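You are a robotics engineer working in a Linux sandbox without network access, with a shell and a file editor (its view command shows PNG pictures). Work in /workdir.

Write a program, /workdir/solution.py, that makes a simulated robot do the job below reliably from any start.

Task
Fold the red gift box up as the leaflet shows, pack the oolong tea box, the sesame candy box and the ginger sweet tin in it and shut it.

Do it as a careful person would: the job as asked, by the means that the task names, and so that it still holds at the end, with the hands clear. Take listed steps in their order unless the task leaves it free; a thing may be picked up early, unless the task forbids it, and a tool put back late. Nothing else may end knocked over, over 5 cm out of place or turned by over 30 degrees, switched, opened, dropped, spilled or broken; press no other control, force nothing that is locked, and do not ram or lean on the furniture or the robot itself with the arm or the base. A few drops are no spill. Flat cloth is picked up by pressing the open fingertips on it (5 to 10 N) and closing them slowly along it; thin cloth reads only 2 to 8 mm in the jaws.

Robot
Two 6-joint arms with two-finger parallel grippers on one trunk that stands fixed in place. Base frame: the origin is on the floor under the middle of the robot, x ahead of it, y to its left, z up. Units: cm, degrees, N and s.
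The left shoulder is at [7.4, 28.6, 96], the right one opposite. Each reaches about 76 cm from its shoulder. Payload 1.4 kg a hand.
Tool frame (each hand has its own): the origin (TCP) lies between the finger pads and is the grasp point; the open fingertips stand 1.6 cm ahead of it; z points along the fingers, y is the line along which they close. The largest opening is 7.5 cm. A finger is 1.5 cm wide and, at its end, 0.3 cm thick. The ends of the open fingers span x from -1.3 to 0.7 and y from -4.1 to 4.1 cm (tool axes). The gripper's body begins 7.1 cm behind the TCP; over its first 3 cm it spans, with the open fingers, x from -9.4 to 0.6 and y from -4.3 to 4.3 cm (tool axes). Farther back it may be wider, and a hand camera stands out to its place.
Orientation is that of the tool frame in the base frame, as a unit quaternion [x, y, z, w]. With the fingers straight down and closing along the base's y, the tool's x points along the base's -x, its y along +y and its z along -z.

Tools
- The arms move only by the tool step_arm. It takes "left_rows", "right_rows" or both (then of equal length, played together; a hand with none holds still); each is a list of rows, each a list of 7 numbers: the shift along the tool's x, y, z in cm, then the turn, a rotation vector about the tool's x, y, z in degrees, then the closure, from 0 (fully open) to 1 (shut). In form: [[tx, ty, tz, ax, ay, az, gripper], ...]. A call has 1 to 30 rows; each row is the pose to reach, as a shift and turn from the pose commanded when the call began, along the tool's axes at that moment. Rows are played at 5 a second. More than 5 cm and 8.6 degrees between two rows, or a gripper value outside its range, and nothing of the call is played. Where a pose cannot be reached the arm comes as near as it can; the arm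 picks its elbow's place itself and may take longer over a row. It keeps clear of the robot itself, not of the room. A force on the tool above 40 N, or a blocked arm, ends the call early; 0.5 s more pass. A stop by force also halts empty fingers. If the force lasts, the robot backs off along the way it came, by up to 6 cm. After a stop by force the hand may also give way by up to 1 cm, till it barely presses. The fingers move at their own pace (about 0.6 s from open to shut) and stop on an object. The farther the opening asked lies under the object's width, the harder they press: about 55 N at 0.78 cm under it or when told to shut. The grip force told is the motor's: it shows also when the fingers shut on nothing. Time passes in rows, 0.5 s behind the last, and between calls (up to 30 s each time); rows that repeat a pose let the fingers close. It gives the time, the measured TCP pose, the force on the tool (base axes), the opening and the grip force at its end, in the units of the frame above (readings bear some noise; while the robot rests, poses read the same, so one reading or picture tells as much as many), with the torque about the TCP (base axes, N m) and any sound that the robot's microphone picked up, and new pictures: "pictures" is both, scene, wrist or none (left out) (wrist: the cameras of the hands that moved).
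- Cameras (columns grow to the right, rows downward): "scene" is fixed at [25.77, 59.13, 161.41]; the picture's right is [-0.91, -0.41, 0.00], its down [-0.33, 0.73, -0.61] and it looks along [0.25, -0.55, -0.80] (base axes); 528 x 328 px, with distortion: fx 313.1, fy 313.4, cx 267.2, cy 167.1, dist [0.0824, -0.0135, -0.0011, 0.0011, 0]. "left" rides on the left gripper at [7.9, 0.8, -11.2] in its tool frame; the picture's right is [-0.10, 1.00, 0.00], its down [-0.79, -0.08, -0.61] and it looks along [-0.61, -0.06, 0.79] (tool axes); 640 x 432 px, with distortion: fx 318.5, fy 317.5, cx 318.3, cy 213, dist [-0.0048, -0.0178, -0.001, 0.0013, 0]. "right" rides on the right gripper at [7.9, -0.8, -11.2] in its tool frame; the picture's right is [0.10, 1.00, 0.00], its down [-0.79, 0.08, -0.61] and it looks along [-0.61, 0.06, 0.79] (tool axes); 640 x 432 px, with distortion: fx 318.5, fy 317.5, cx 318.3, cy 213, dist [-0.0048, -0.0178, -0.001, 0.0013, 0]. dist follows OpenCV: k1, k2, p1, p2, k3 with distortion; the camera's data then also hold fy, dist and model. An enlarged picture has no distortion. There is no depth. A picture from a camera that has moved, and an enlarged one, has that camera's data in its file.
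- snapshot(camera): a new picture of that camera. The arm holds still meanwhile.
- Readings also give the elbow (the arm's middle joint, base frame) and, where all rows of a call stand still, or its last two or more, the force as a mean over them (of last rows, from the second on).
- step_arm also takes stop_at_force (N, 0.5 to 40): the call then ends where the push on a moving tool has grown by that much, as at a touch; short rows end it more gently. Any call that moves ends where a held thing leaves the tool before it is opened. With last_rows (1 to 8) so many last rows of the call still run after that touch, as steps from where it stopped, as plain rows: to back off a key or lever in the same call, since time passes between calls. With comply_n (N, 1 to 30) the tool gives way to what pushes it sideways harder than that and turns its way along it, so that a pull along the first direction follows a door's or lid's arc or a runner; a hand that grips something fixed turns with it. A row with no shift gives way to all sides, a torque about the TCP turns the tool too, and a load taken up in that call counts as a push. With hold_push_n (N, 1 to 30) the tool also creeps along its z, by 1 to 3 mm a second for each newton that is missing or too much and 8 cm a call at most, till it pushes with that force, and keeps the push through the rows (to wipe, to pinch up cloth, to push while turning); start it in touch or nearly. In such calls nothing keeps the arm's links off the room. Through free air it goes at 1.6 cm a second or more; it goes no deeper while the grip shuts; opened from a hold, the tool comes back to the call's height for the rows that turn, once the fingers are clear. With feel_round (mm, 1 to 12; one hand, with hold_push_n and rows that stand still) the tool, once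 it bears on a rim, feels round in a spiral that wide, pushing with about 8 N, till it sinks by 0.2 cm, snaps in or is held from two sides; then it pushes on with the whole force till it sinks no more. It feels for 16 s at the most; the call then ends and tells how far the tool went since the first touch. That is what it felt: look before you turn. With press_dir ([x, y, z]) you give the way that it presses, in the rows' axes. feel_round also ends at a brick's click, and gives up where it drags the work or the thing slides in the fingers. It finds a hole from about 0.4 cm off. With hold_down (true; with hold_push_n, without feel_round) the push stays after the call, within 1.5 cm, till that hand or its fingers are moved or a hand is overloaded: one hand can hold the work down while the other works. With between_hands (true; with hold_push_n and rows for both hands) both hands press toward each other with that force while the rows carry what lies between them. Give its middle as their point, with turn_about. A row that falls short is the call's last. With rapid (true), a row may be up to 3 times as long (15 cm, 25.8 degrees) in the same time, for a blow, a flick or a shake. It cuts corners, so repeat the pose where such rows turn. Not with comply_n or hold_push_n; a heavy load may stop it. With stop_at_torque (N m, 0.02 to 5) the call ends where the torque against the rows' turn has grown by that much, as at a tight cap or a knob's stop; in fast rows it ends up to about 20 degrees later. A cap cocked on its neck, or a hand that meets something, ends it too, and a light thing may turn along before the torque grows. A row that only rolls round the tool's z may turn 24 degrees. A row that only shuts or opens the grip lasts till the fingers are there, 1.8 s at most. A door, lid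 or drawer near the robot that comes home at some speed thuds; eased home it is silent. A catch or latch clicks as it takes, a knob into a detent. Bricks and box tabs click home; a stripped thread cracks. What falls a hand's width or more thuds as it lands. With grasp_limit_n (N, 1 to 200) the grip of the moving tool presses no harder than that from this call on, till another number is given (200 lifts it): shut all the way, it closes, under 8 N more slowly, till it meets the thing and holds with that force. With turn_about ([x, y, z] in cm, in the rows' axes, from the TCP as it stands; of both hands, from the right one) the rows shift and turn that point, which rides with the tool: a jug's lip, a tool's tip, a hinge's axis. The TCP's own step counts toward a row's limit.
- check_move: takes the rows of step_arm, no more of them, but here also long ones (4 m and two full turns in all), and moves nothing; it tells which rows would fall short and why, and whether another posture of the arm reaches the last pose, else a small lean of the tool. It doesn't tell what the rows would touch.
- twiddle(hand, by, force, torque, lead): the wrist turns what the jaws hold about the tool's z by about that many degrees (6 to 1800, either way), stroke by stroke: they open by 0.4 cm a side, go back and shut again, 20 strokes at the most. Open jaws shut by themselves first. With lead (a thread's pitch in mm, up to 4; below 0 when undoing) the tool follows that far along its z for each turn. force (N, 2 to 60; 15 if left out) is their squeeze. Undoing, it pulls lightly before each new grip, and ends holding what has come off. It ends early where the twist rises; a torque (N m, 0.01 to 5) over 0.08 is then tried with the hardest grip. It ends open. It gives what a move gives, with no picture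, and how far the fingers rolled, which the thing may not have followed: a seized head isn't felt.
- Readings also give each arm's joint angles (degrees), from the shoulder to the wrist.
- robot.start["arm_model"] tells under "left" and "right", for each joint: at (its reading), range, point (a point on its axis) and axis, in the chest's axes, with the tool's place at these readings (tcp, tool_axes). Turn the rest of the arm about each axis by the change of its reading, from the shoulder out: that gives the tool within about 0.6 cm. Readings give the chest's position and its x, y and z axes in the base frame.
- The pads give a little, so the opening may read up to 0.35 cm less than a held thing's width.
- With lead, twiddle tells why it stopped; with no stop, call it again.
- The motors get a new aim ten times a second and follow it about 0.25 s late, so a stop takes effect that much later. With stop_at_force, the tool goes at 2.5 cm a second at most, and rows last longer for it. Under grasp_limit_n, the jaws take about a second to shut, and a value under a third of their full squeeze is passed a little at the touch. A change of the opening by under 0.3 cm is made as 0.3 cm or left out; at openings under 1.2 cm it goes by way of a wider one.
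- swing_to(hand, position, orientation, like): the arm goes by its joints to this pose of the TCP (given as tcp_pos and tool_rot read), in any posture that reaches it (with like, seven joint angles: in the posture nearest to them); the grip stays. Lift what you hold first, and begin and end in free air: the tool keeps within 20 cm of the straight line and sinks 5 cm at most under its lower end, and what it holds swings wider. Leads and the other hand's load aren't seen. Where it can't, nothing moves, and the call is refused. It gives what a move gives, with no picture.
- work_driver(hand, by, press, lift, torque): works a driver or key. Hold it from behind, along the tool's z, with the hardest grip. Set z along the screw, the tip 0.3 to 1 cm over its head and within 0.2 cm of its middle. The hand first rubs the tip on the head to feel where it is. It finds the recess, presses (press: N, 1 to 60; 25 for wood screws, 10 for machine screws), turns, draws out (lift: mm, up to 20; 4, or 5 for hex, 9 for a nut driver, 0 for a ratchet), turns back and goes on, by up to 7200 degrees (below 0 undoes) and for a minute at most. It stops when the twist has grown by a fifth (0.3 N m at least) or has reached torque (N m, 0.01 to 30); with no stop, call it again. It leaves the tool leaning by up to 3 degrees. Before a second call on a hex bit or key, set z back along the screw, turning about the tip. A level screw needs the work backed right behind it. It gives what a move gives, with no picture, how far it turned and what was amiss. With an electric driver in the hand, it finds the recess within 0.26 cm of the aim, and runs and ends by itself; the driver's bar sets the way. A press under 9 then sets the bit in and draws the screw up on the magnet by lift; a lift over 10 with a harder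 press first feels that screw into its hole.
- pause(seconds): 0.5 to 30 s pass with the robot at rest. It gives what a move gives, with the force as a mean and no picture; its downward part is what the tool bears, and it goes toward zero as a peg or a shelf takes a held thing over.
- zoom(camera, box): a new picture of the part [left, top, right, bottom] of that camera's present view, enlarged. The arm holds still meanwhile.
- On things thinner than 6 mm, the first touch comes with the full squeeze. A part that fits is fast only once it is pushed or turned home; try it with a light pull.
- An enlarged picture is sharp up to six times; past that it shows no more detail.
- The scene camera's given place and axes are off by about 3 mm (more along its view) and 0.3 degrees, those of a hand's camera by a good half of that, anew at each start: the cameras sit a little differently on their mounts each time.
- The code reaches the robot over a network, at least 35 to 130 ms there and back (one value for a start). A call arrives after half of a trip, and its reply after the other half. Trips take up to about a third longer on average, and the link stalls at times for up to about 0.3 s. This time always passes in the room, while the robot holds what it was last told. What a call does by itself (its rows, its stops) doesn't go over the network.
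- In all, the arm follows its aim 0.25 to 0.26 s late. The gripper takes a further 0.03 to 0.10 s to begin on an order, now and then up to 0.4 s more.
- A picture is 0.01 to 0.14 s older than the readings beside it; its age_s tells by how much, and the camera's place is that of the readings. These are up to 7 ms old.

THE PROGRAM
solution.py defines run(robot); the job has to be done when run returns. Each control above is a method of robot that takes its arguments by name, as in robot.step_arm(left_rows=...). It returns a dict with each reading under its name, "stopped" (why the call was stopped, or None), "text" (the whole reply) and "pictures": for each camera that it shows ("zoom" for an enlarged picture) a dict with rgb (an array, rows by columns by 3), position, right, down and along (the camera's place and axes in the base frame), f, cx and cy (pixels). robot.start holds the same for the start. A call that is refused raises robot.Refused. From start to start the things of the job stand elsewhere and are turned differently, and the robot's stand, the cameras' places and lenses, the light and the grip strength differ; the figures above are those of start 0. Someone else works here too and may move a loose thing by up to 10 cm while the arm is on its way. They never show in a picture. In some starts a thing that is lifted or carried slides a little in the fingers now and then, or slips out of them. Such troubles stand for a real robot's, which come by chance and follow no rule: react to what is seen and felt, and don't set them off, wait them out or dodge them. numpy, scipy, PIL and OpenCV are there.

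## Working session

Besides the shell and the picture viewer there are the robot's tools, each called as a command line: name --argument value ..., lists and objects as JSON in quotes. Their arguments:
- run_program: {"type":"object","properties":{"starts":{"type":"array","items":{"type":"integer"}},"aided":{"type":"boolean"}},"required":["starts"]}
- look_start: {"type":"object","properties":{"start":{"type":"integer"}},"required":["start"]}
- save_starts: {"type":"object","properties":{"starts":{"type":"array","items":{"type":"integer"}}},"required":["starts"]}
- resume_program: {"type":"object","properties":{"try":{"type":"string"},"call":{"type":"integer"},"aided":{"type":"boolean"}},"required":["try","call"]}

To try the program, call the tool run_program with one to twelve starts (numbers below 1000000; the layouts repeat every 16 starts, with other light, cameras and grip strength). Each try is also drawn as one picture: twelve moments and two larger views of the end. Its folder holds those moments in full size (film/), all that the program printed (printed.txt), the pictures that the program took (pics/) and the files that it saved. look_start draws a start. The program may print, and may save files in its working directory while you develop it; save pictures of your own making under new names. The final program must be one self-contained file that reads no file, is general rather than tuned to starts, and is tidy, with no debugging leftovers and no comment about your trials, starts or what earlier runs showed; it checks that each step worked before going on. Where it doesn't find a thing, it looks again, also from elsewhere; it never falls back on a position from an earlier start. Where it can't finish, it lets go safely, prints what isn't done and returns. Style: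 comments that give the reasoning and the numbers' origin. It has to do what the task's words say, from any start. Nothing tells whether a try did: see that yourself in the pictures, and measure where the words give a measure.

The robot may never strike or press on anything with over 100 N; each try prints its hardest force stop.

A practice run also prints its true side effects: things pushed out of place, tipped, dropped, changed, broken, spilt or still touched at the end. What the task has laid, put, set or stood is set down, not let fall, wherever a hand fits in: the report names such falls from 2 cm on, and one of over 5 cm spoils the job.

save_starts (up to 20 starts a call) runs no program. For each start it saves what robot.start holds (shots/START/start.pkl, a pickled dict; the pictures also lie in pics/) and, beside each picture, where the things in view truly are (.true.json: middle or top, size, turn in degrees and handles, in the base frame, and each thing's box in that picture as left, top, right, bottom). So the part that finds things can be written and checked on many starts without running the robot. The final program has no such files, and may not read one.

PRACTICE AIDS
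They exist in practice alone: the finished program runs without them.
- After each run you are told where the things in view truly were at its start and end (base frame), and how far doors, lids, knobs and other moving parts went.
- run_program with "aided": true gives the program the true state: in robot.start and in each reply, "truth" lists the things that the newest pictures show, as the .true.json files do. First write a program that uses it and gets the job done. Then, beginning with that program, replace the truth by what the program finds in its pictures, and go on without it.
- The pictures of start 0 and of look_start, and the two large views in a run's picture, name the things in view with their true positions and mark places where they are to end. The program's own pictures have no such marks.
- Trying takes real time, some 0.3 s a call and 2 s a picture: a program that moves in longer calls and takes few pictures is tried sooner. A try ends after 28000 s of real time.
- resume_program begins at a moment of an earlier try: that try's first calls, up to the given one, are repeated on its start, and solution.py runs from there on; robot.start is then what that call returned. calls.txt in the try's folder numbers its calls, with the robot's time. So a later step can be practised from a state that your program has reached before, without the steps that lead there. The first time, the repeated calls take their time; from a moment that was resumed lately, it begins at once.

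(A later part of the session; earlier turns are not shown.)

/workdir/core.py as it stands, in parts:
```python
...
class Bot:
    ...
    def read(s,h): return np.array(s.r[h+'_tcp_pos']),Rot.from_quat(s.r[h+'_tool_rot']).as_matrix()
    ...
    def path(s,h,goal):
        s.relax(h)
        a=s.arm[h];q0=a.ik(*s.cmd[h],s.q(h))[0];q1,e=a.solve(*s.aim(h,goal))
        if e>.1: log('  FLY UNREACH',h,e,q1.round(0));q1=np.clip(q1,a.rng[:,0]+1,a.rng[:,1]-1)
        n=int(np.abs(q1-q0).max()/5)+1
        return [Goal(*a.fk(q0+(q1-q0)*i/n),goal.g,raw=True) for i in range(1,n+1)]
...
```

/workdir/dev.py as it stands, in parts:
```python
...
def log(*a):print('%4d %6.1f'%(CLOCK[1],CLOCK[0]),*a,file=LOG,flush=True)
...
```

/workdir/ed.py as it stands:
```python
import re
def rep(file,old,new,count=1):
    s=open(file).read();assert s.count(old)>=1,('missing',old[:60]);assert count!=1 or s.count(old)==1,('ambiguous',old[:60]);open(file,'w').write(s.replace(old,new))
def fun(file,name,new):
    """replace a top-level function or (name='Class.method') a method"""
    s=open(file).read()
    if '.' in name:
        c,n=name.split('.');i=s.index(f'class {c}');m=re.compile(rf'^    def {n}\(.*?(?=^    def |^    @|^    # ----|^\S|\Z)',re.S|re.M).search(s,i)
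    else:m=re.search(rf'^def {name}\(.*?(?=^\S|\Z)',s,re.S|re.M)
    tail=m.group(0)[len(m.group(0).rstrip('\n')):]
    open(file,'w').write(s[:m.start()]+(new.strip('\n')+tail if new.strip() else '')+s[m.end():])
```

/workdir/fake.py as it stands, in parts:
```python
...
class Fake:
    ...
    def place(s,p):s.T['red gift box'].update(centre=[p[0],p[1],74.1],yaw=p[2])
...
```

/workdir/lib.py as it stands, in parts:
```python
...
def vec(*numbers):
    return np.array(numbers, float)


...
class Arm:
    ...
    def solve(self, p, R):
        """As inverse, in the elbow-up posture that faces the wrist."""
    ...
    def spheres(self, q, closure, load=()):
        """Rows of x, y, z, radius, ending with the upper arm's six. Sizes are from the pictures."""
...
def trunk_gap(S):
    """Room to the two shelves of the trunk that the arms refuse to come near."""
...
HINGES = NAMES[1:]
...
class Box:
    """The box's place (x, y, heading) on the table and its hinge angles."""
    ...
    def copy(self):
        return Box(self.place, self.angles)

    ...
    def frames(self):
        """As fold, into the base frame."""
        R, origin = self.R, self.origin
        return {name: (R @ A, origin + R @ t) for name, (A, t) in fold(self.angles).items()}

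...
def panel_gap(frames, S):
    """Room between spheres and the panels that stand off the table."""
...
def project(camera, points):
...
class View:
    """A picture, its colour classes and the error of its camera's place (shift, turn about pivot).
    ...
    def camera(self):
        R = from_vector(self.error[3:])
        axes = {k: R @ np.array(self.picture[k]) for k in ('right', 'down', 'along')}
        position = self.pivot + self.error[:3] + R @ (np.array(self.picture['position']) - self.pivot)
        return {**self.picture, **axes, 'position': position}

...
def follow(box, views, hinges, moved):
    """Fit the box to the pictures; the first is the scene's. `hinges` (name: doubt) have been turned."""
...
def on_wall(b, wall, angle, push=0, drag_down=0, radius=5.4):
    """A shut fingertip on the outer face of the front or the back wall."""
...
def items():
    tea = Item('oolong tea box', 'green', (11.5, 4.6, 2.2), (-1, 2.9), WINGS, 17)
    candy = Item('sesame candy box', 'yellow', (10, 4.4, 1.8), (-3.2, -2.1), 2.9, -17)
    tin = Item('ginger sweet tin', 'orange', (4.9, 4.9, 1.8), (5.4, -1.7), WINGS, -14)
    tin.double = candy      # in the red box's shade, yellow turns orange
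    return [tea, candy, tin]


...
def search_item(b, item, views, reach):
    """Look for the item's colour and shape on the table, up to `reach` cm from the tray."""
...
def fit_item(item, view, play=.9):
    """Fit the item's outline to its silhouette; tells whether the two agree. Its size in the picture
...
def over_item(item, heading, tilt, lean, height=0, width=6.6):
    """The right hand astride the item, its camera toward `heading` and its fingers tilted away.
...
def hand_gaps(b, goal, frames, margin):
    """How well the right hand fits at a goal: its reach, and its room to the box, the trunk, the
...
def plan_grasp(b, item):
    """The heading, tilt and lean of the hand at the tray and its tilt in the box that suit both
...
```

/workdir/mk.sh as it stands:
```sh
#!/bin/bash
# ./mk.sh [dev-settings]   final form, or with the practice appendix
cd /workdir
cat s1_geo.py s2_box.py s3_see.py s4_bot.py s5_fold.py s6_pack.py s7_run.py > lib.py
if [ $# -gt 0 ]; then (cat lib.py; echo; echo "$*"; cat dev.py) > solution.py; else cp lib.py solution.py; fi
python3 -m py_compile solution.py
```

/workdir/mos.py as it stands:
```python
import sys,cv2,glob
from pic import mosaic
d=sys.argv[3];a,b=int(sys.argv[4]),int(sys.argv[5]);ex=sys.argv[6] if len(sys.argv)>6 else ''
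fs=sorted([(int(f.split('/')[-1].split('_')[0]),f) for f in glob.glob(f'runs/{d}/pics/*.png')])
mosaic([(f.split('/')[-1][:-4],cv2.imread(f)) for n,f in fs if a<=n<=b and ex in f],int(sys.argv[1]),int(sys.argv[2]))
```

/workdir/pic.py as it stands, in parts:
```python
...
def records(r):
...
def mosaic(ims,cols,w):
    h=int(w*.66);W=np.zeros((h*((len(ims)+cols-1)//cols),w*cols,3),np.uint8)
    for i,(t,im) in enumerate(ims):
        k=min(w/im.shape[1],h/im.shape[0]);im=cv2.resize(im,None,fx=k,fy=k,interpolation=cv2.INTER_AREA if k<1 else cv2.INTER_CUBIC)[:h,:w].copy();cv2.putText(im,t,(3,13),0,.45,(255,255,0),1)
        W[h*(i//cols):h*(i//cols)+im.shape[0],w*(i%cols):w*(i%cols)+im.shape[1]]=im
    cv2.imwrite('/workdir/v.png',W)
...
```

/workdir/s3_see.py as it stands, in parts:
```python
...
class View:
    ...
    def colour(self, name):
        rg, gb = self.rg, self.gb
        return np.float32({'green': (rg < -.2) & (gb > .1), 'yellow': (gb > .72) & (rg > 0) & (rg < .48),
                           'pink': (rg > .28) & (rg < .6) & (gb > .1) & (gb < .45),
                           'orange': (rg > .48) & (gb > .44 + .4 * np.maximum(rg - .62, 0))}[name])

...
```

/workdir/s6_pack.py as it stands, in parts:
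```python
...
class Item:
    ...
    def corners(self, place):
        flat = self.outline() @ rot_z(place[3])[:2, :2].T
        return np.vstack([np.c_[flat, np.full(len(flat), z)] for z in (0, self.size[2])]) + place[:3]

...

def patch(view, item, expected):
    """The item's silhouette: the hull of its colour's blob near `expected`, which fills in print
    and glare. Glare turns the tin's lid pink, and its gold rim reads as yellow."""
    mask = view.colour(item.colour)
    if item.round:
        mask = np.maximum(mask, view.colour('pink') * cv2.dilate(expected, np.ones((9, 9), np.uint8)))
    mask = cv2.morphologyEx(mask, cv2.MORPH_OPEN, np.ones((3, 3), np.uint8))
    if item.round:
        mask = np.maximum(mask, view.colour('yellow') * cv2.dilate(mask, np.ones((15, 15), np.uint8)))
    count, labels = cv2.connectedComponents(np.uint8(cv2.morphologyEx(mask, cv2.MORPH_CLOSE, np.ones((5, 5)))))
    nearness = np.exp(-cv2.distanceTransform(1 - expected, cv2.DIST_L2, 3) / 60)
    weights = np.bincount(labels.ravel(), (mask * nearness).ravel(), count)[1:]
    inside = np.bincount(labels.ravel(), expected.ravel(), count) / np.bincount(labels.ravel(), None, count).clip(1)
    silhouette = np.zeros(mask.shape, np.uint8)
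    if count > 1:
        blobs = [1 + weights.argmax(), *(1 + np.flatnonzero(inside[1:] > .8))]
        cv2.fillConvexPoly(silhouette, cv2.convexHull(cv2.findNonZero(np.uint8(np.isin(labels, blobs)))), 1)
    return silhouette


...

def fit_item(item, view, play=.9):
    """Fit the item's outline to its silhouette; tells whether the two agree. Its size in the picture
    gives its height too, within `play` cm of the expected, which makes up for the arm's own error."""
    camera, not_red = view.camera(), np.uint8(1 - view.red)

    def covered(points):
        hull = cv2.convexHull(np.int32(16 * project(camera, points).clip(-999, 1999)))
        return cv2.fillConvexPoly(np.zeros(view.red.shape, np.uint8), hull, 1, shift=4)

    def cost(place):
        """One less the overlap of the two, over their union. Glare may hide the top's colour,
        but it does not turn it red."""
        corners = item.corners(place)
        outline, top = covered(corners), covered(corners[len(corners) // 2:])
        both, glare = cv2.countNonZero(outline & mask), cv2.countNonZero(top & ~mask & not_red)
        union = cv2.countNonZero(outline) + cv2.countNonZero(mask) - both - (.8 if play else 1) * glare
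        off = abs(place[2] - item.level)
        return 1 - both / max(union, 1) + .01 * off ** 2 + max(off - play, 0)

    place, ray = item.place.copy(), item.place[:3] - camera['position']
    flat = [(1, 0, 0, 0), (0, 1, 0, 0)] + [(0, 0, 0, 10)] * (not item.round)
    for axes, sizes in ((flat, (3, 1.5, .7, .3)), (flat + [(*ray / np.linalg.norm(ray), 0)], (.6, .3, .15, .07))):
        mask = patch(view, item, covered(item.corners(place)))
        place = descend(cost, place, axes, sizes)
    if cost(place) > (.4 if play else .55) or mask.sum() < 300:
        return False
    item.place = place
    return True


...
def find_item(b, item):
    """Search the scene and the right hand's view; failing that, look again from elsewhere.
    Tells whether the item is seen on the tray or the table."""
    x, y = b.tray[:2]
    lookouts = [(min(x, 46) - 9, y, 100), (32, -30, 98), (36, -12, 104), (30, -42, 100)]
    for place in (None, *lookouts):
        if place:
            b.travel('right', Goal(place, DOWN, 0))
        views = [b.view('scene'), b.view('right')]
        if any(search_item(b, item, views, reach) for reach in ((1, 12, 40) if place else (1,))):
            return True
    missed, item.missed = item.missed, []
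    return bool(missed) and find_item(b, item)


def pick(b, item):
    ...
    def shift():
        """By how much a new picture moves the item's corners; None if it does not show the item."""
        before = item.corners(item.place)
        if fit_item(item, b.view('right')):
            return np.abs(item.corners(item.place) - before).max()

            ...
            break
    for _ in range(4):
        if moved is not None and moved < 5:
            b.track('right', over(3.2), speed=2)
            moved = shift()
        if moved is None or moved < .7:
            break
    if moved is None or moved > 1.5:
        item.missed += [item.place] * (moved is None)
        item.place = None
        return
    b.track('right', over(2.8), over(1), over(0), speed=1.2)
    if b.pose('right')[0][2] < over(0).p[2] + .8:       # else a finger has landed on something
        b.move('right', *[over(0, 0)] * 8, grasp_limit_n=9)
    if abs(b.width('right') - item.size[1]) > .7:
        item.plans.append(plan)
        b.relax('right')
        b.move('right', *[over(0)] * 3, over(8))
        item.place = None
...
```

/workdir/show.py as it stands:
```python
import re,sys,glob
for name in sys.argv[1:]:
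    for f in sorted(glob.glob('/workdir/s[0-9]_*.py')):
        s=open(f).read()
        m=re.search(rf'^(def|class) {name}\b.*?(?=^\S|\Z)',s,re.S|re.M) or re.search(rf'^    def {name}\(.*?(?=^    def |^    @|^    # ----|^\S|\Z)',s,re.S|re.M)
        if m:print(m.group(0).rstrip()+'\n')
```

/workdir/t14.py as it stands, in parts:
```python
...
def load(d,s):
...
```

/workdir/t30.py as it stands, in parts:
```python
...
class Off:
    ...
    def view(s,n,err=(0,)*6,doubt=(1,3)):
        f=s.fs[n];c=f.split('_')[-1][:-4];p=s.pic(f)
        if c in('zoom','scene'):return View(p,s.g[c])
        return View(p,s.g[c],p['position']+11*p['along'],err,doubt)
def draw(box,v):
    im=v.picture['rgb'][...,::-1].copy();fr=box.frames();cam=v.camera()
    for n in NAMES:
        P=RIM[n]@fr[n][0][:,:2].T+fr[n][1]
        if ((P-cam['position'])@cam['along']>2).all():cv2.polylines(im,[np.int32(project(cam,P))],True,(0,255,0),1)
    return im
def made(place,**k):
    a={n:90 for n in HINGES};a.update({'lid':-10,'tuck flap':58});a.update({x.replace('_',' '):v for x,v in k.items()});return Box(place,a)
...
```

```bash
cd /workdir; cat > t43.py <<'E'
from t30 import *
import t14,lib
b=t14.load('runs/089_start118',9);b.box=made((49.4,6.4,-123),lid=-22)
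o=Off('097_start182');it=items()[1]
bm=lib.best_match
def spy(*a):r=bm(*a);print('   ',r[0],'%.2f'%r[1],end='');return r
lib.best_match=spy
for ns in((813,814),(816,817),(820,821),(823,824),(826,827),(829,830),(832,833),(834,835),(837,838)):
    vs=[o.view(n) for n in ns];print(ns,end='')
    for reach in(1,12,40):search_item(b,it,vs,reach)
    print()
E
python3 t43.py; python3 show.py best_match; grep -n "^MAP" -A3 s3_see.py
```

```text
(813, 814)    [ 47. -18.  84.] 0.10    [ 47. -18.  84.] 0.10    [39. 15. 48.] 0.77
(816, 817)    [ 45. -21.  42.] 0.16    [ 45. -21.  42.] 0.16    [37. 14. 60.] 0.51
(820, 821)    [ 15. -60.   0.] 0.00    [ 15. -60.   0.] 0.00    [32.  9.  6.] 0.12
(823, 824)    [ 45. -21.  60.] 0.16    [ 45. -21.  60.] 0.16    [38. 14. 54.] 0.57
(826, 827)    [ 46. -21.  84.] 0.13    [ 46. -21.  84.] 0.13    [ 46. -21.  84.] 0.13
(829, 830)    [ 45. -20.  42.] 0.23    [ 45. -20.  42.] 0.23    [ 45. -20.  42.] 0.23
(832, 833)    [ 46. -22.  84.] 0.12    [ 46. -22.  84.] 0.12    [ 46. -22.  84.] 0.12
(834, 835)    [ 45. -22.  84.] 0.17    [ 45. -22.  84.] 0.17    [ 45. -22.  84.] 0.17
(837, 838)    [ 44. -21.  42.] 0.16    [ 44. -21.  42.] 0.16    [38. 14. 48.] 0.57
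def best_match(inside, around, polygons, turns):
    """The place (x, y, heading) on the map at which the polygons cover most of `inside` and a
    2 cm rim round them most of `around`, and that sum for each square cm of the polygons."""
    best = (None, -np.inf)
    for turn in turns:
        shape = np.zeros((320, 320), np.uint8)      # drawn four times finer than the map
        for polygon in polygons:
            cv2.fillConvexPoly(shape, np.int32(4 * (polygon @ rot_z(turn)[1::-1, :2].T) + 162), 1)
        shape, wider = (cv2.resize(np.float32(image), (80, 80), interpolation=cv2.INTER_AREA)
                        for image in (shape, cv2.dilate(shape, np.ones((17, 17), np.uint8))))
        score = sum(cv2.filter2D(np.float32(image), -1, kernel, borderType=cv2.BORDER_CONSTANT)
                    for image, kernel in ((inside, shape), (around, wider - shape)))
        score = score[15:70] / shape.sum()          # beyond x = 70 stands the leaflet
        i, j = np.unravel_index(score.argmax(), score.shape)
        if score[i, j] > best[1]:
            best = vec(*MAP[15 + i, j], turn), score[i, j]
    return best

77:MAP = np.dstack(np.meshgrid(np.arange(0., 91), np.arange(-60., 81), indexing='ij'))    # 1 cm cells
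78-
79-
80-def map_pixels(camera, height=0):
```

```bash
cd /workdir; python3 mos.py 4 450 097_start182 819 841; cat >> t43.py <<'E'
lib.best_match=bm
it.place=vec(38,14,74.15,54);it.level=74.15
plan,tilt=plan_grasp(b,it);print(plan,tilt,[np.array(hand_gaps(b,over_item(it,*plan,z),b.box.frames(),0)) for z in(0,4,8)])
it.place=vec(37,14,74.15,60);plan,tilt=plan_grasp(b,it);print(plan,over_item(it,*plan,8).p)
v=o.view(819);print(v.picture['position']);print(fit_item(it,v),it.place)
E
python3 t43.py | tail -4
```

```text
(np.float64(234.0), 30, 10) 30 [array([ 8.9,  2.5,  5.7,  3.4, 30.2]), array([ 9.6,  3. ,  5.8,  7.4, 29.4]), array([ 9.2,  4.2,  8.3, 11.4, 29.3])]
(np.float64(240.0), 30, 10) [34.7 10.2 84.1]
[27.6 -0.8 89.8]
False [37.  14.  74.2 60. ]
```

View /workdir/v.png

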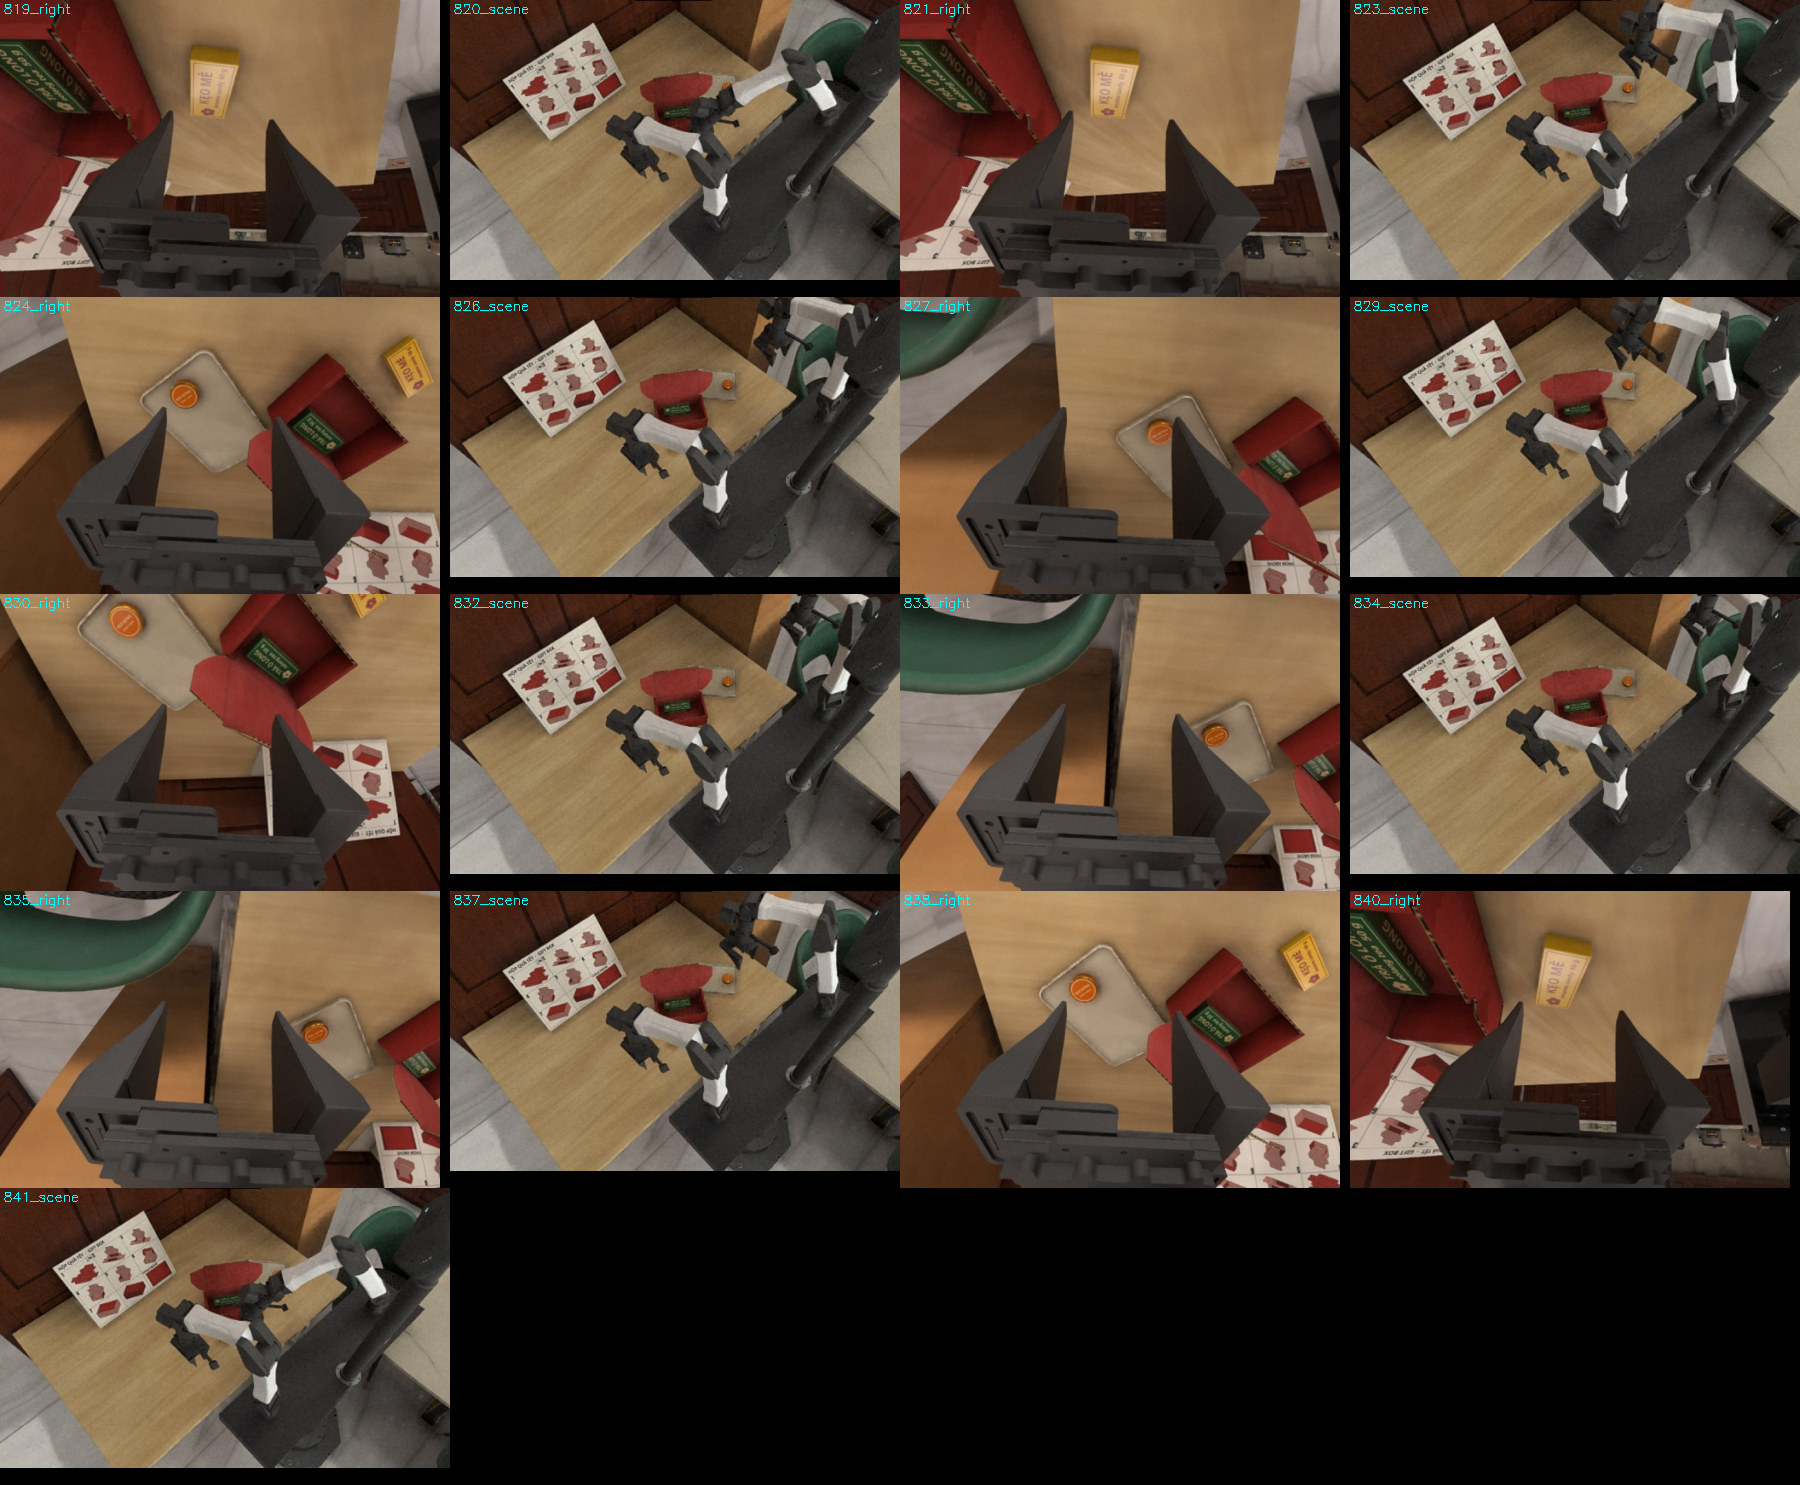

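```bash
cd /workdir; sed -n 1,76p s3_see.py | cut -c1-150; cat > t44.py <<'E'
from t30 import *
from pic import mosaic
o=Off('097_start182');ims=[]
for n in (819,840,805,792):
    v=o.view(n);m=v.colour('yellow');im=v.picture['rgb'][...,::-1].copy();im[m>0]=(255,0,0);ims.append((str(n),im))
v=o.view(819)
hsv=cv2.cvtColor(np.uint8(np.clip(v.picture['rgb']*o.g['right'],0,255)),cv2.COLOR_RGB2HSV)
for name,(x,y) in dict(top=(330,140),top2=(285,100),top3=(335,95),side=(310,75),table=(400,130),table2=(250,130),table3=(310,200)).items():print(name,hsv[y-2:y+3,x-2:x+3].reshape(-1,3).mean(0))
mosaic(ims,4,480)
E
python3 t44.py
```

```text
# -------------------------------------------------------------------------------------- seeing

def border_samples(step=.45):
    """Points along the panels' borders: panel, x, y and outward normal in the flat blank, and
    kind (0 crease, 1 cut edge, 2 edge of a slot)."""
    samples = []
    for i, (name, (_, point, axis, outline, cuts)) in enumerate(PANELS.items()):
        sides = list(zip(outline, outline[1:] + outline[:1]))
        if cuts is None:
            k = 1 if axis[0] else 0
            cut = [(a, b) for a, b in sides if not a[k] == b[k] == point[k]]
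        else:
            cut = [side for line in cuts for side in zip(line, line[1:])]
        creases = [(a, b) for a, b in sides if (a, b) not in cut and np.hypot(*np.subtract(a, b)) > 3
                   and not (a[1] == b[1] < -13 or abs(a[0] + b[0]) > 49)]
        slots = [side for s in SLOTS for side in zip(s, s[1:] + s[:1])] if name == 'floor' else []
        for kind, lines in enumerate((creases, cut, slots)):
            for a, b in lines:
                d = np.subtract(b, a)
                length = np.hypot(*d)
                count = max(1, int(length / step / (1 if kind else 2)))
                samples += [(i, *(a + d * (t + .5) / count), d[1] / length, -d[0] / length, kind) for t in range(count)]
    return np.array(samples)


def hung_on(name):
    return [name] + [x for child in HINGES if PANELS[child][0] == name for x in hung_on(child)]


SAMPLES = border_samples()
SAMPLE_PANEL, SAMPLE_KIND = SAMPLES[:, 0].astype(int), SAMPLES[:, 5]
TURNS_WITH = {name: np.isin(SAMPLE_PANEL, [NAMES.index(x) for x in hung_on(name)]) for name in HINGES}
EVERY_SAMPLE = np.arange(len(SAMPLES))
CORNERS = np.array([np.resize(OUTLINE[name], (12, 2)) for name in NAMES])
INWARD = (np.array([np.resize(np.roll(OUTLINE[name], -1, 0), (12, 2)) for name in NAMES]) - CORNERS) @ ((0, 1), (-1, 0))
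RIM = {name: np.linspace(OUTLINE[name], np.roll(OUTLINE[name], -1, 0), 3, False, axis=1).reshape(-1, 2) for name in NAMES}


def stacked(frames):
    return [np.array([frames[name][k] for name in NAMES]) for k in (0, 1)]


def border_points(frames, i=EVERY_SAMPLE):
    """The samples' places in the card's middle, their outward normals and their panels' normals."""
    R, t = (x[SAMPLE_PANEL[i]] for x in stacked(frames))
    return (t + np.einsum('nij,nj->ni', R[:, :, :2], SAMPLES[i, 1:3]),
            np.einsum('nij,nj->ni', R[:, :, :2], SAMPLES[i, 3:5]), R[:, :, 2])


def ray_hits(frames, eye, points):
    """For rays from the eye through the points (at 1): where each panel is met, else inf."""
    R, t = stacked(frames)
    start, way = (eye - t)[:, None] @ R, (points - eye) @ R
    s = -start[..., 2] / np.where(np.abs(way[..., 2]) < 1e-9, 1e-9, way[..., 2])
    met = start[..., :2] + s[..., None] * way[..., :2]
    inside = (INWARD @ met.swapaxes(1, 2) >= (CORNERS * INWARD).sum(2)[..., None]).all(1)
    return np.where(inside & (s > 0), s, np.inf)


def project(camera, points):
    d = points - camera['position']
    z = np.maximum(d @ camera['along'], .5)
    x, y = d @ camera['right'] / z, d @ camera['down'] / z
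    if camera.get('dist') is not None:
        k1, k2, p1, p2, k3 = camera['dist']
        r2 = np.minimum(x * x + y * y, 2.5)
        k = 1 + r2 * (k1 + r2 * (k2 + r2 * k3))
        x, y = x * k + 2 * p1 * x * y + p2 * (r2 + 2 * x * x), y * k + p1 * (r2 + 2 * y * y) + 2 * p2 * x * y
    return np.stack([camera['f'] * x + camera['cx'], (camera.get('fy') or camera['f']) * y + camera['cy']], -1)


def sample(image, u):
    return cv2.remap(image, np.float32(u[..., 0]), np.float32(u[..., 1]), cv2.INTER_LINEAR, borderValue=0)


top [ 18.   99.8 191.8]
top2 [ 19.6  96.3 208.8]
top3 [ 19.  109.2 200.3]
side [ 21.8 222.6 122.9]
table [ 18.   93.7 156.3]
table2 [ 16.3  94.7 127.9]
table3 [ 17.6  92.9 156. ]
```

View /workdir/v.png

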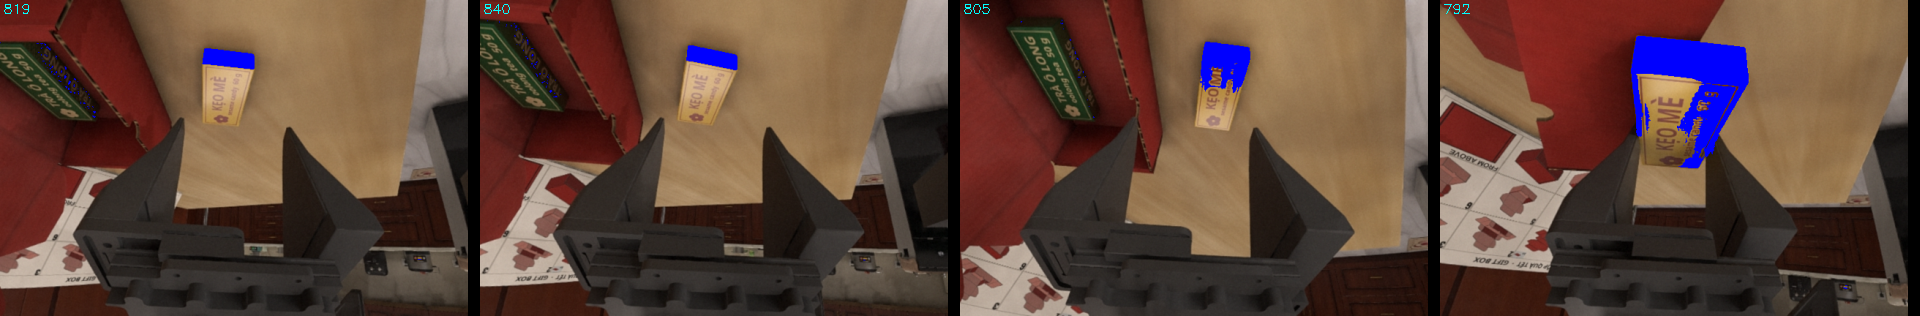

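```bash
cd /workdir; python3 - <<'E'
from ed import *
rep('s6_pack.py','''def patch(view, item, expected):
    """The item's silhouette: the hull of its colour's blob near `expected`, which fills in print
    and glare. Glare turns the tin's lid pink, and its gold rim reads as yellow."""
    mask = view.colour(item.colour)
''','''def patch(view, item, expected, shining):
    """The item's silhouette: the hull of its colour's blob near `expected`, which fills in print
    and glare. Glare turns the tin's lid pink, and its gold rim reads as yellow. A top that is
    `shining` all over has no colour left, but is a quarter brighter than what lies round it."""
    mask = view.colour(item.colour)
    near = cv2.dilate(expected, np.ones((61, 61), np.uint8))
    if shining and (mask & near).sum() > 150 and (near > expected).any():
        light = cv2.blur(view.picture['rgb'].max(2), (3, 3))
        mask = mask | near & (light > 1.17 * np.median(light[near > expected]))
''')
rep('s6_pack.py','def fit_item(item, view, play=.9):','def fit_item(item, view, play=.9, shining=False):')
rep('s6_pack.py','(.8 if play else 1) * glare','(0 if shining else .8 if play else 1) * glare')
rep('s6_pack.py','patch(view, item, covered(item.corners(place)))','patch(view, item, covered(item.corners(place)), shining)')
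rep('s6_pack.py','''        before = item.corners(item.place)
        if fit_item(item, b.view('right')):
''','''        before, view = item.corners(item.place), b.view('right')
        if fit_item(item, view) or fit_item(item, view, shining=True):
''')
rep('s6_pack.py','''        item.missed += [item.place] * (moved is None)
''','''        item.missed += [item.place] * (moved is None)
        item.plans.append(plan)
''')
rep('s6_pack.py',"((1, 12, 40) if place else (1,))","((1, 12, 40) if place or item.tilt else (1,))")
E
./mk.sh; cat t36.py | head -40; cat > t44.py <<'E'
from t30 import *
from pic import mosaic
o=Off('097_start182');ims=[]
for n,pl in ((819,(37,14,74.15,60)),(840,(38,14,74.15,48)),(805,(38,14,74.15,48)),(819,(40,17,74.15,60))):
    it=items()[1];it.place=vec(*pl);it.level=74.15
    v=o.view(n);print(fit_item(it,v),it.place,end=' ');it.place=vec(*pl);print(fit_item(it,v,shining=True),it.place)
    im=v.picture['rgb'][...,::-1].copy();cv2.polylines(im,[cv2.convexHull(np.int32(project(v.camera(),it.corners(it.place))))],True,(255,0,0));ims.append((str(n),im))
mosaic(ims,4,480)
E
python3 t44.py
```

```text
import sys,glob,os,importlib.util,numpy as np,cv2,pickle
from multiprocessing import Pool
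from pic import records
import lib
sp=importlib.util.spec_from_file_location('o','old/lib_095b.py');old=importlib.util.module_from_spec(sp);sp.loader.exec_module(old)
def one(d):
    L=open(d+'/log.txt').read();out=[]
    for x in records(os.path.basename(d)):
        if x['kind']!='item' or not x['truth'] or not x['views'][0]['file']:continue
        import re
        m=re.search(r'^ *%d +[\d.]+ +item (\w+)'%x['n'],L,re.M);w=m and m.group(1)
        if w not in('lies_in_box','set_down'):continue
        row=[]
        for M in (old,lib):
            v=x['views'][0];p=dict(v,rgb=cv2.imread(v['file'])[:,:,::-1].copy());V=M.View(p,v['gains'],v['pivot'],v['prior'],v['doubt'])
            it=[i for i in M.items() if i.name==x['name']][0];it.place=x['prior'].copy();it.level=it.place[2]
            ok=M.fit_item(it,V,play=0 if w=='lies_in_box' else .9);t=x['truth']
            e=(it.place[:3]-t['centre'])@M.rot_z(x['prior'][3]);row+=[ok,e[0],e[1],(it.place[3]-t['yaw']+90)%180-90 if not it.round else 0]
        out.append((d[5:],x['n'],w,x['name'][:3],np.array(row,float)))
    return out
if __name__=='__main__':
    D=[d for r in('095','091','090','089') for d in sorted(glob.glob(f'runs/{r}_*')) if os.path.exists(d+'/rec.pkl')]
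    R=sum(Pool(2).map(one,D),[]);np.set_printoptions(precision=1,suppress=True)
    for w in('lies_in_box','set_down'):
      for n in('ool','ses','gin'):
        A=np.array([r[4] for r in R if r[2]==w and r[3]==n]);print(w,n,len(A),'ok',A[:,0].sum(),A[:,4].sum(),'med',np.median(A,0)[[1,2,3,5,6,7]],'p90',np.percentile(abs(A),90,axis=0)[[1,2,3,5,6,7]])
    for r in R:
        a=r[4]
        if a[0]!=a[4] or r[2]=='lies_in_box' and (max(abs(a[[1,2,5,6]]))>1.2 or max(abs(a[[3,7]]))>7):print(*r)
False [37.  14.  74.2 60. ] Traceback (most recent call last):
  File "/workdir/t44.py", line 6, in <module>
    v=o.view(n);print(fit_item(it,v),it.place,end=' ');it.place=vec(*pl);print(fit_item(it,v,shining=True),it.place)
                                                                               ~~~~~~~~^^^^^^^^^^^^^^^^^^^
  File "/workdir/lib.py", line 2515, in fit_item
    mask = patch(view, item, covered(item.corners(place)), shining)
  File "/workdir/lib.py", line 2454, in patch
    if shining and (mask & near).sum() > 150 and (near > expected).any():
                    ~~~~~^~~~~~
TypeError: ufunc 'bitwise_and' not supported for the input types, and the inputs could not be safely coerced to any supported types according to the casting rule ''safe''
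```

View /workdir/v.png

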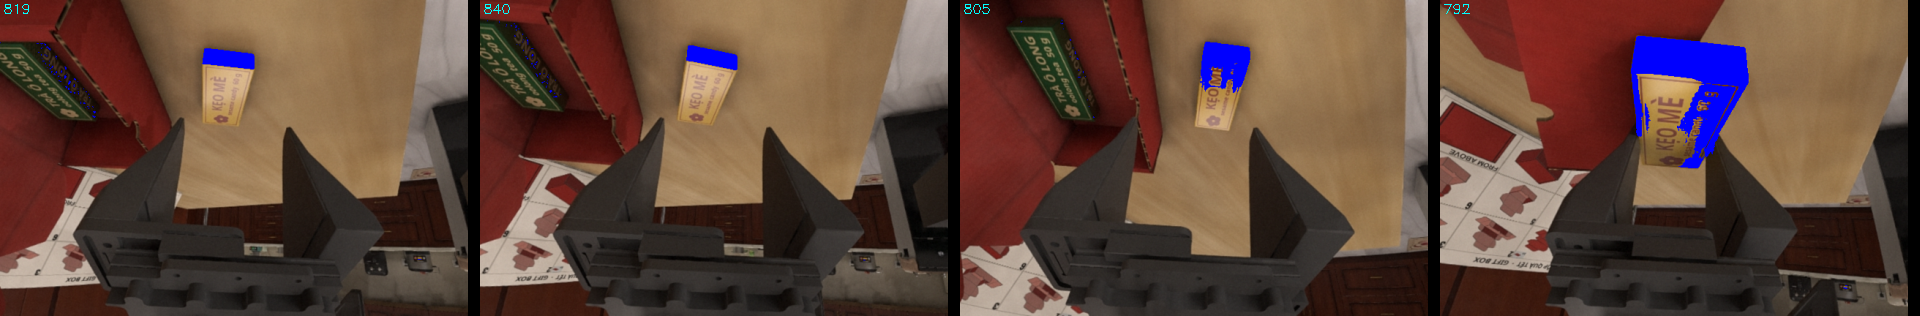

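```bash
cd /workdir; python3 - <<'E'
from ed import *
rep('s6_pack.py','(mask & near).sum() > 150','(mask * near).sum() > 150')
rep('s6_pack.py','mask = mask | near & (light > 1.17 * np.median(light[near > expected]))','mask = np.maximum(mask, near * (light > 1.17 * np.median(light[near > expected])))')
E
./mk.sh; python3 t44.py; cat > t45.py <<'E'
import sys,glob,os,numpy as np,cv2,pickle,re
from multiprocessing import Pool
from pic import records
import lib as M
def one(d):
    L=open(d+'/log.txt').read();out=[]
    for x in records(os.path.basename(d)):
        if x['kind']!='item' or not x['truth'] or not x['views'][0]['file']:continue
        m=re.search(r'^ *%d +[\d.]+ +item (\w+):\d+ \w+ (\w+)'%x['n'],L,re.M)
        if not m or m.group(1) in('lies_in_box','set_down') or m.group(2)=='True':continue
        v=x['views'][0];p=dict(v,rgb=cv2.imread(v['file'])[:,:,::-1].copy());V=M.View(p,v['gains'],v['pivot'],v['prior'],v['doubt'])
        it=[i for i in M.items() if i.name==x['name']][0];it.place=x['prior'].copy();it.level=74.4
        ok=M.fit_item(it,V);ok2=ok or M.fit_item(it,V,shining=True);t=x['truth']
        out.append((d[5:],x['n'],x['name'][:3],ok,ok2,np.round(it.place[:2]-t['centre'][:2],1),np.round(x['prior'][:2]-t['centre'][:2],1)))
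    return out
if __name__=='__main__':
    D=[d for d in sorted(glob.glob('runs/09*')+glob.glob('runs/08[5-9]*')) if os.path.exists(d+'/rec.pkl')]
    for r in sum(Pool(2).map(one,D),[]):print(*r)
E
python3 t45.py | tail -30
```

```text
False [37.  14.  74.2 60. ] True [39.  15.2 73.3 49. ]
False [38.  14.  74.2 48. ] True [38.7 15.4 73.3 52. ]
True [38.7 15.1 73.8 50.3] True [38.8 15.3 73.3 49.5]
False [40.  17.  74.2 60. ] True [38.9 15.4 73.3 50.8][ WARN:0@0.404] global loadsave.cpp:275 findDecoder imread_('/workdir/runs/085_start64/pics/750_right.png'): can't open/read file: check file path/integrity
multiprocessing.pool.RemoteTraceback: 
"""
Traceback (most recent call last):
  File "/workdir/t45.py", line 11, in one
    v=x['views'][0];p=dict(v,rgb=cv2.imread(v['file'])[:,:,::-1].copy());V=M.View(p,v['gains'],v['pivot'],v['prior'],v['doubt'])
                                 ~~~~~~~~~~~~~~~~~~~~~^^^^^^^^^^
TypeError: 'NoneType' object is not subscriptable
"""

The above exception was the direct cause of the following exception:

Traceback (most recent call last):
  File "/workdir/t45.py", line 18, in <module>
    for r in sum(Pool(2).map(one,D),[]):print(*r)
                 ~~~~~~~~~~~^^^^^^^
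TypeError: 'NoneType' object is not subscriptable
```

View /workdir/v.png

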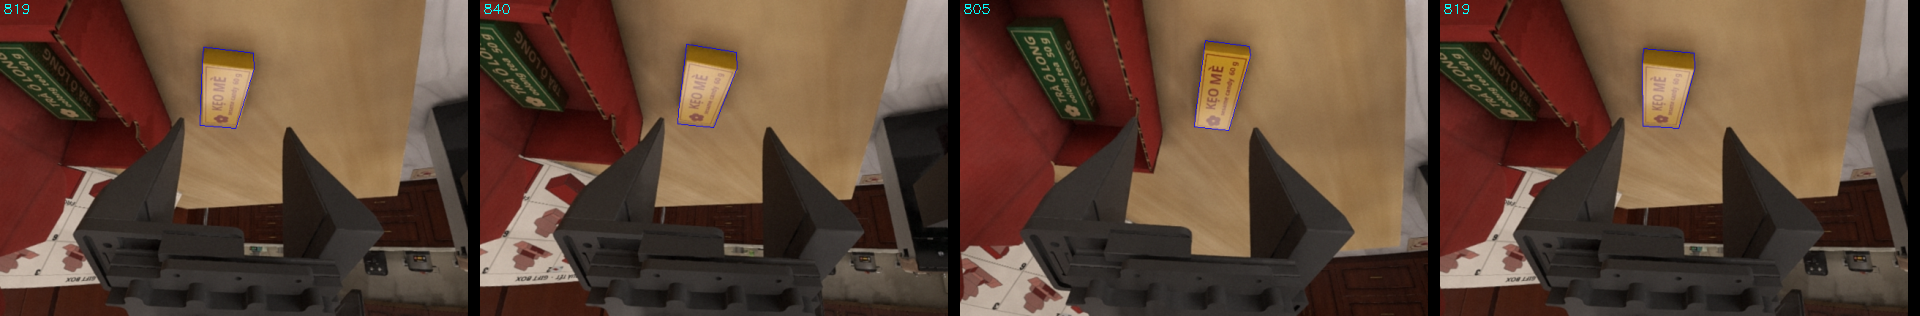

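```bash
cd /workdir; sed -i "s/or not x\['views'\]\[0\]\['file'\]:continue/or not x['views'][0]['file'] or not os.path.exists(x['views'][0]['file']):continue/" t45.py; python3 t45.py | tail -20; grep -h "see turn_page" runs/09*/log.txt runs/08[4-9]*/log.txt | grep -o "back=[-0-9]*([-0-9~]*) .*lid=[-0-9]*([-0-9~]*)" | sed 's/ .* lid/ lid/' | tr '\n' ';' | cut -c1-2600; cat > t46.py <<'E'
from t30 import *
import t14
from pic import mosaic
o=Off('097_start187');ims=[]
for z,l in((230,231),(250,251),(297,298)):
    a={n:0 for n in HINGES};a['front wall']=78
    box=Box((44.2,7.6,6),a);g={'back wall': (50, 20), 'lid': (9, 5), 'tuck flap': (4, 4)};box.angles.update({k:v[0] for k,v in g.items()})
    vs=[o.view(z),o.view(l)];follow(box,vs,{k:v[1] for k,v in g.items()},1.);print(box.place,[round(box.angles[k]) for k in g],[v.hits for v in vs]);ims+=[('',draw(box,v)) for v in vs]
mosaic(ims,6,320)
b=t14.load('runs/096_start171',2);b.box=box;box.angles.update({'back wall':23,'lid':31});A=b.arm['left']
for a in(9,14,18,22,26,30,36):
    g=on_wall(b,'back wall',a);q,m=A.solve(g.p,g.R);S=A.spheres(q,1);box.angles['back wall']=max(a,23)
    print(a,'%.1f table %.1f tip %.1f panel %.1f trunk %.1f'%(m,(S[20:,2]-S[20:,3]).min()-74,(S[:20,2]-S[:20,3]).min()-74,panel_gap({'lid':box.frames()['lid']},S),trunk_gap(S)),q)
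box.angles.update({'back wall':50,'lid':9})
for a in(36,50):
    g=on_wall(b,'back wall',a);print(a,panel_gap({'lid':box.frames()['lid']},A.spheres(A.solve(g.p,g.R)[0],1)))
E
python3 t46.py
```

```text
088_start106 719 ool False False [0.2 0.1] [0.2 0.1]
089_start118 671 ses False False [-0.3 -0.3] [-0.3 -0.3]
back=47(48) lid=13(12);back=48(47) lid=9(11);back=46(47) lid=12(10);back=46(47) lid=11(11);back=46(47) lid=9(11);back=46(47) lid=13(11);back=48(49) lid=8(7);back=50(49) lid=7(8);back=46(48) lid=10(12);back=48(48) lid=10(12);back=49(48) lid=10(11);back=49(48) lid=10(12);back=46(46) lid=9(11);back=45(48) lid=14(11);back=50(48) lid=9(11);back=48(47) lid=11(10);back=47(46) lid=11(11);back=48(47) lid=10(11);back=49(48) lid=9(11);back=52(48) lid=8(11);back=54(48) lid=5(11);back=45(46) lid=12(11);back=46(47) lid=11(11);back=46(48) lid=13(12);back=50(48) lid=8(11);back=46(48) lid=14(11);back=49(48) lid=11(12);back=47(48) lid=12(12);back=46(45) lid=10(11);back=48(47) lid=10(11);back=48(47) lid=10(11);back=47(48) lid=9(11);back=48(48) lid=11(11);back=48(48) lid=11(12);back=47(46) lid=8(10);back=48(48) lid=11(11);back=48(46) lid=12(11);back=45(46) lid=10(12);back=41(40) lid=10(10);back=47(47) lid=10(12);back=44(46) lid=12(11);back=41(41) lid=13(12);back=47(47) lid=11(11);back=45(47) lid=12(12);back=44(45) lid=11(12);back=43(44) lid=13(13);back=50(49) lid=9(12);back=50(50) lid=8(8);back=47(47) lid=12(11);back=47(48) lid=14(11);back=46(47) lid=11(10);back=48(47) lid=12(12);back=46(48) lid=11(11);back=48(49) lid=7(7);back=49(49) lid=7(8);back=44(48) lid=13(12);back=49(48) lid=10(12);back=49(48) lid=11(11);back=49(48) lid=9(11);back=43(48) lid=18(11);back=46(47) lid=11(10);back=49(49) lid=10(7);back=49(48) lid=11(11);back=47(47) lid=12(11);back=45(48) lid=16(12);back=15(16) lid=31(31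);back=15(16) lid=31(31);back=45(34) lid=12(28);back=49(48) lid=9(11);back=167(48) lid=9(12);back=47(48) lid=13(11);back=166(47) lid=11(11);back=48(47) lid=12(13);back=49(48) lid=10(12);back=47(47) lid=13(12);back=48(47) lid=10(11);back=47(48) lid=12(11);back=48(48) lid=11(11);back=50(48) lid=8(12);back=47(46) lid=11(12);back=47(48) lid=9(11);back=47(47) lid=12(11);back=46(48) lid=14(11);back=50(47) lid=5(7);back=46(47) lid=11(11);back=49(49) lid=9(8);back=47(47) lid=10(10);back=48(48) lid=11(12);back=47(47) lid=10(11);back=49(48) lid=10(11);back=46(47) lid=12(12);back=43(47) lid=16(11);back=48(48) lid=10(11);back=47(48) lid=11(11);back=45(48) lid=14(11);back=47(46) lid=10(11);back=48(47) lid=9(11);back=46(47) lid=10(11);back=47(48) lid=8(11);back=48(47) lid=11(11);back=46(47) lid=12(11);back=44(46) lid=13(10);back=48(48) lid=11(11);back=48(47) lid=10(11);back=49(48) lid=9(11);back=47(48) lid=10(9);back=46(47) lid=12(11);back=48(47) lid=7(7);back=51(48) lid=7(10);
[44.9 13.   2.4] [25, 25, 8] [62, 113]
[44.2 10.9  3.8] [25, 19, 4] [79, 79]
[44.8  9.5  4.9] [25, 13, 4] [99, 81]
9 0.0 table 0.9 tip 0.1 panel -0.4 trunk 4.5 [-12.2  44.7 126.4  -5.6  30.8   5.5]
14 0.0 table 1.4 tip 0.6 panel -0.7 trunk 4.1 [-12.1  43.6 126.7  -5.   30.9   5.6]
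18 0.0 table 1.7 tip 1.0 panel -1.0 trunk 3.7 [-12.   42.8 126.9  -4.6  30.9   5.9]
22 0.0 table 2.1 tip 1.3 panel -1.3 trunk 3.4 [-11.8  42.  127.1  -4.3  30.9   6.2]
26 0.0 table 2.4 tip 1.7 panel -0.9 trunk 3.1 [-11.6  41.2 127.4  -4.1  31.    6.6]
30 0.0 table 2.8 tip 2.0 panel -0.9 trunk 2.8 [-11.3  40.4 127.6  -4.1  31.1   7.1]
36 0.0 table 3.3 tip 2.5 panel -0.7 trunk 2.4 [-10.8  39.3 128.1  -4.1  31.2   8. ]
36 0.9336144788197478
50 -0.3380931228269478
```

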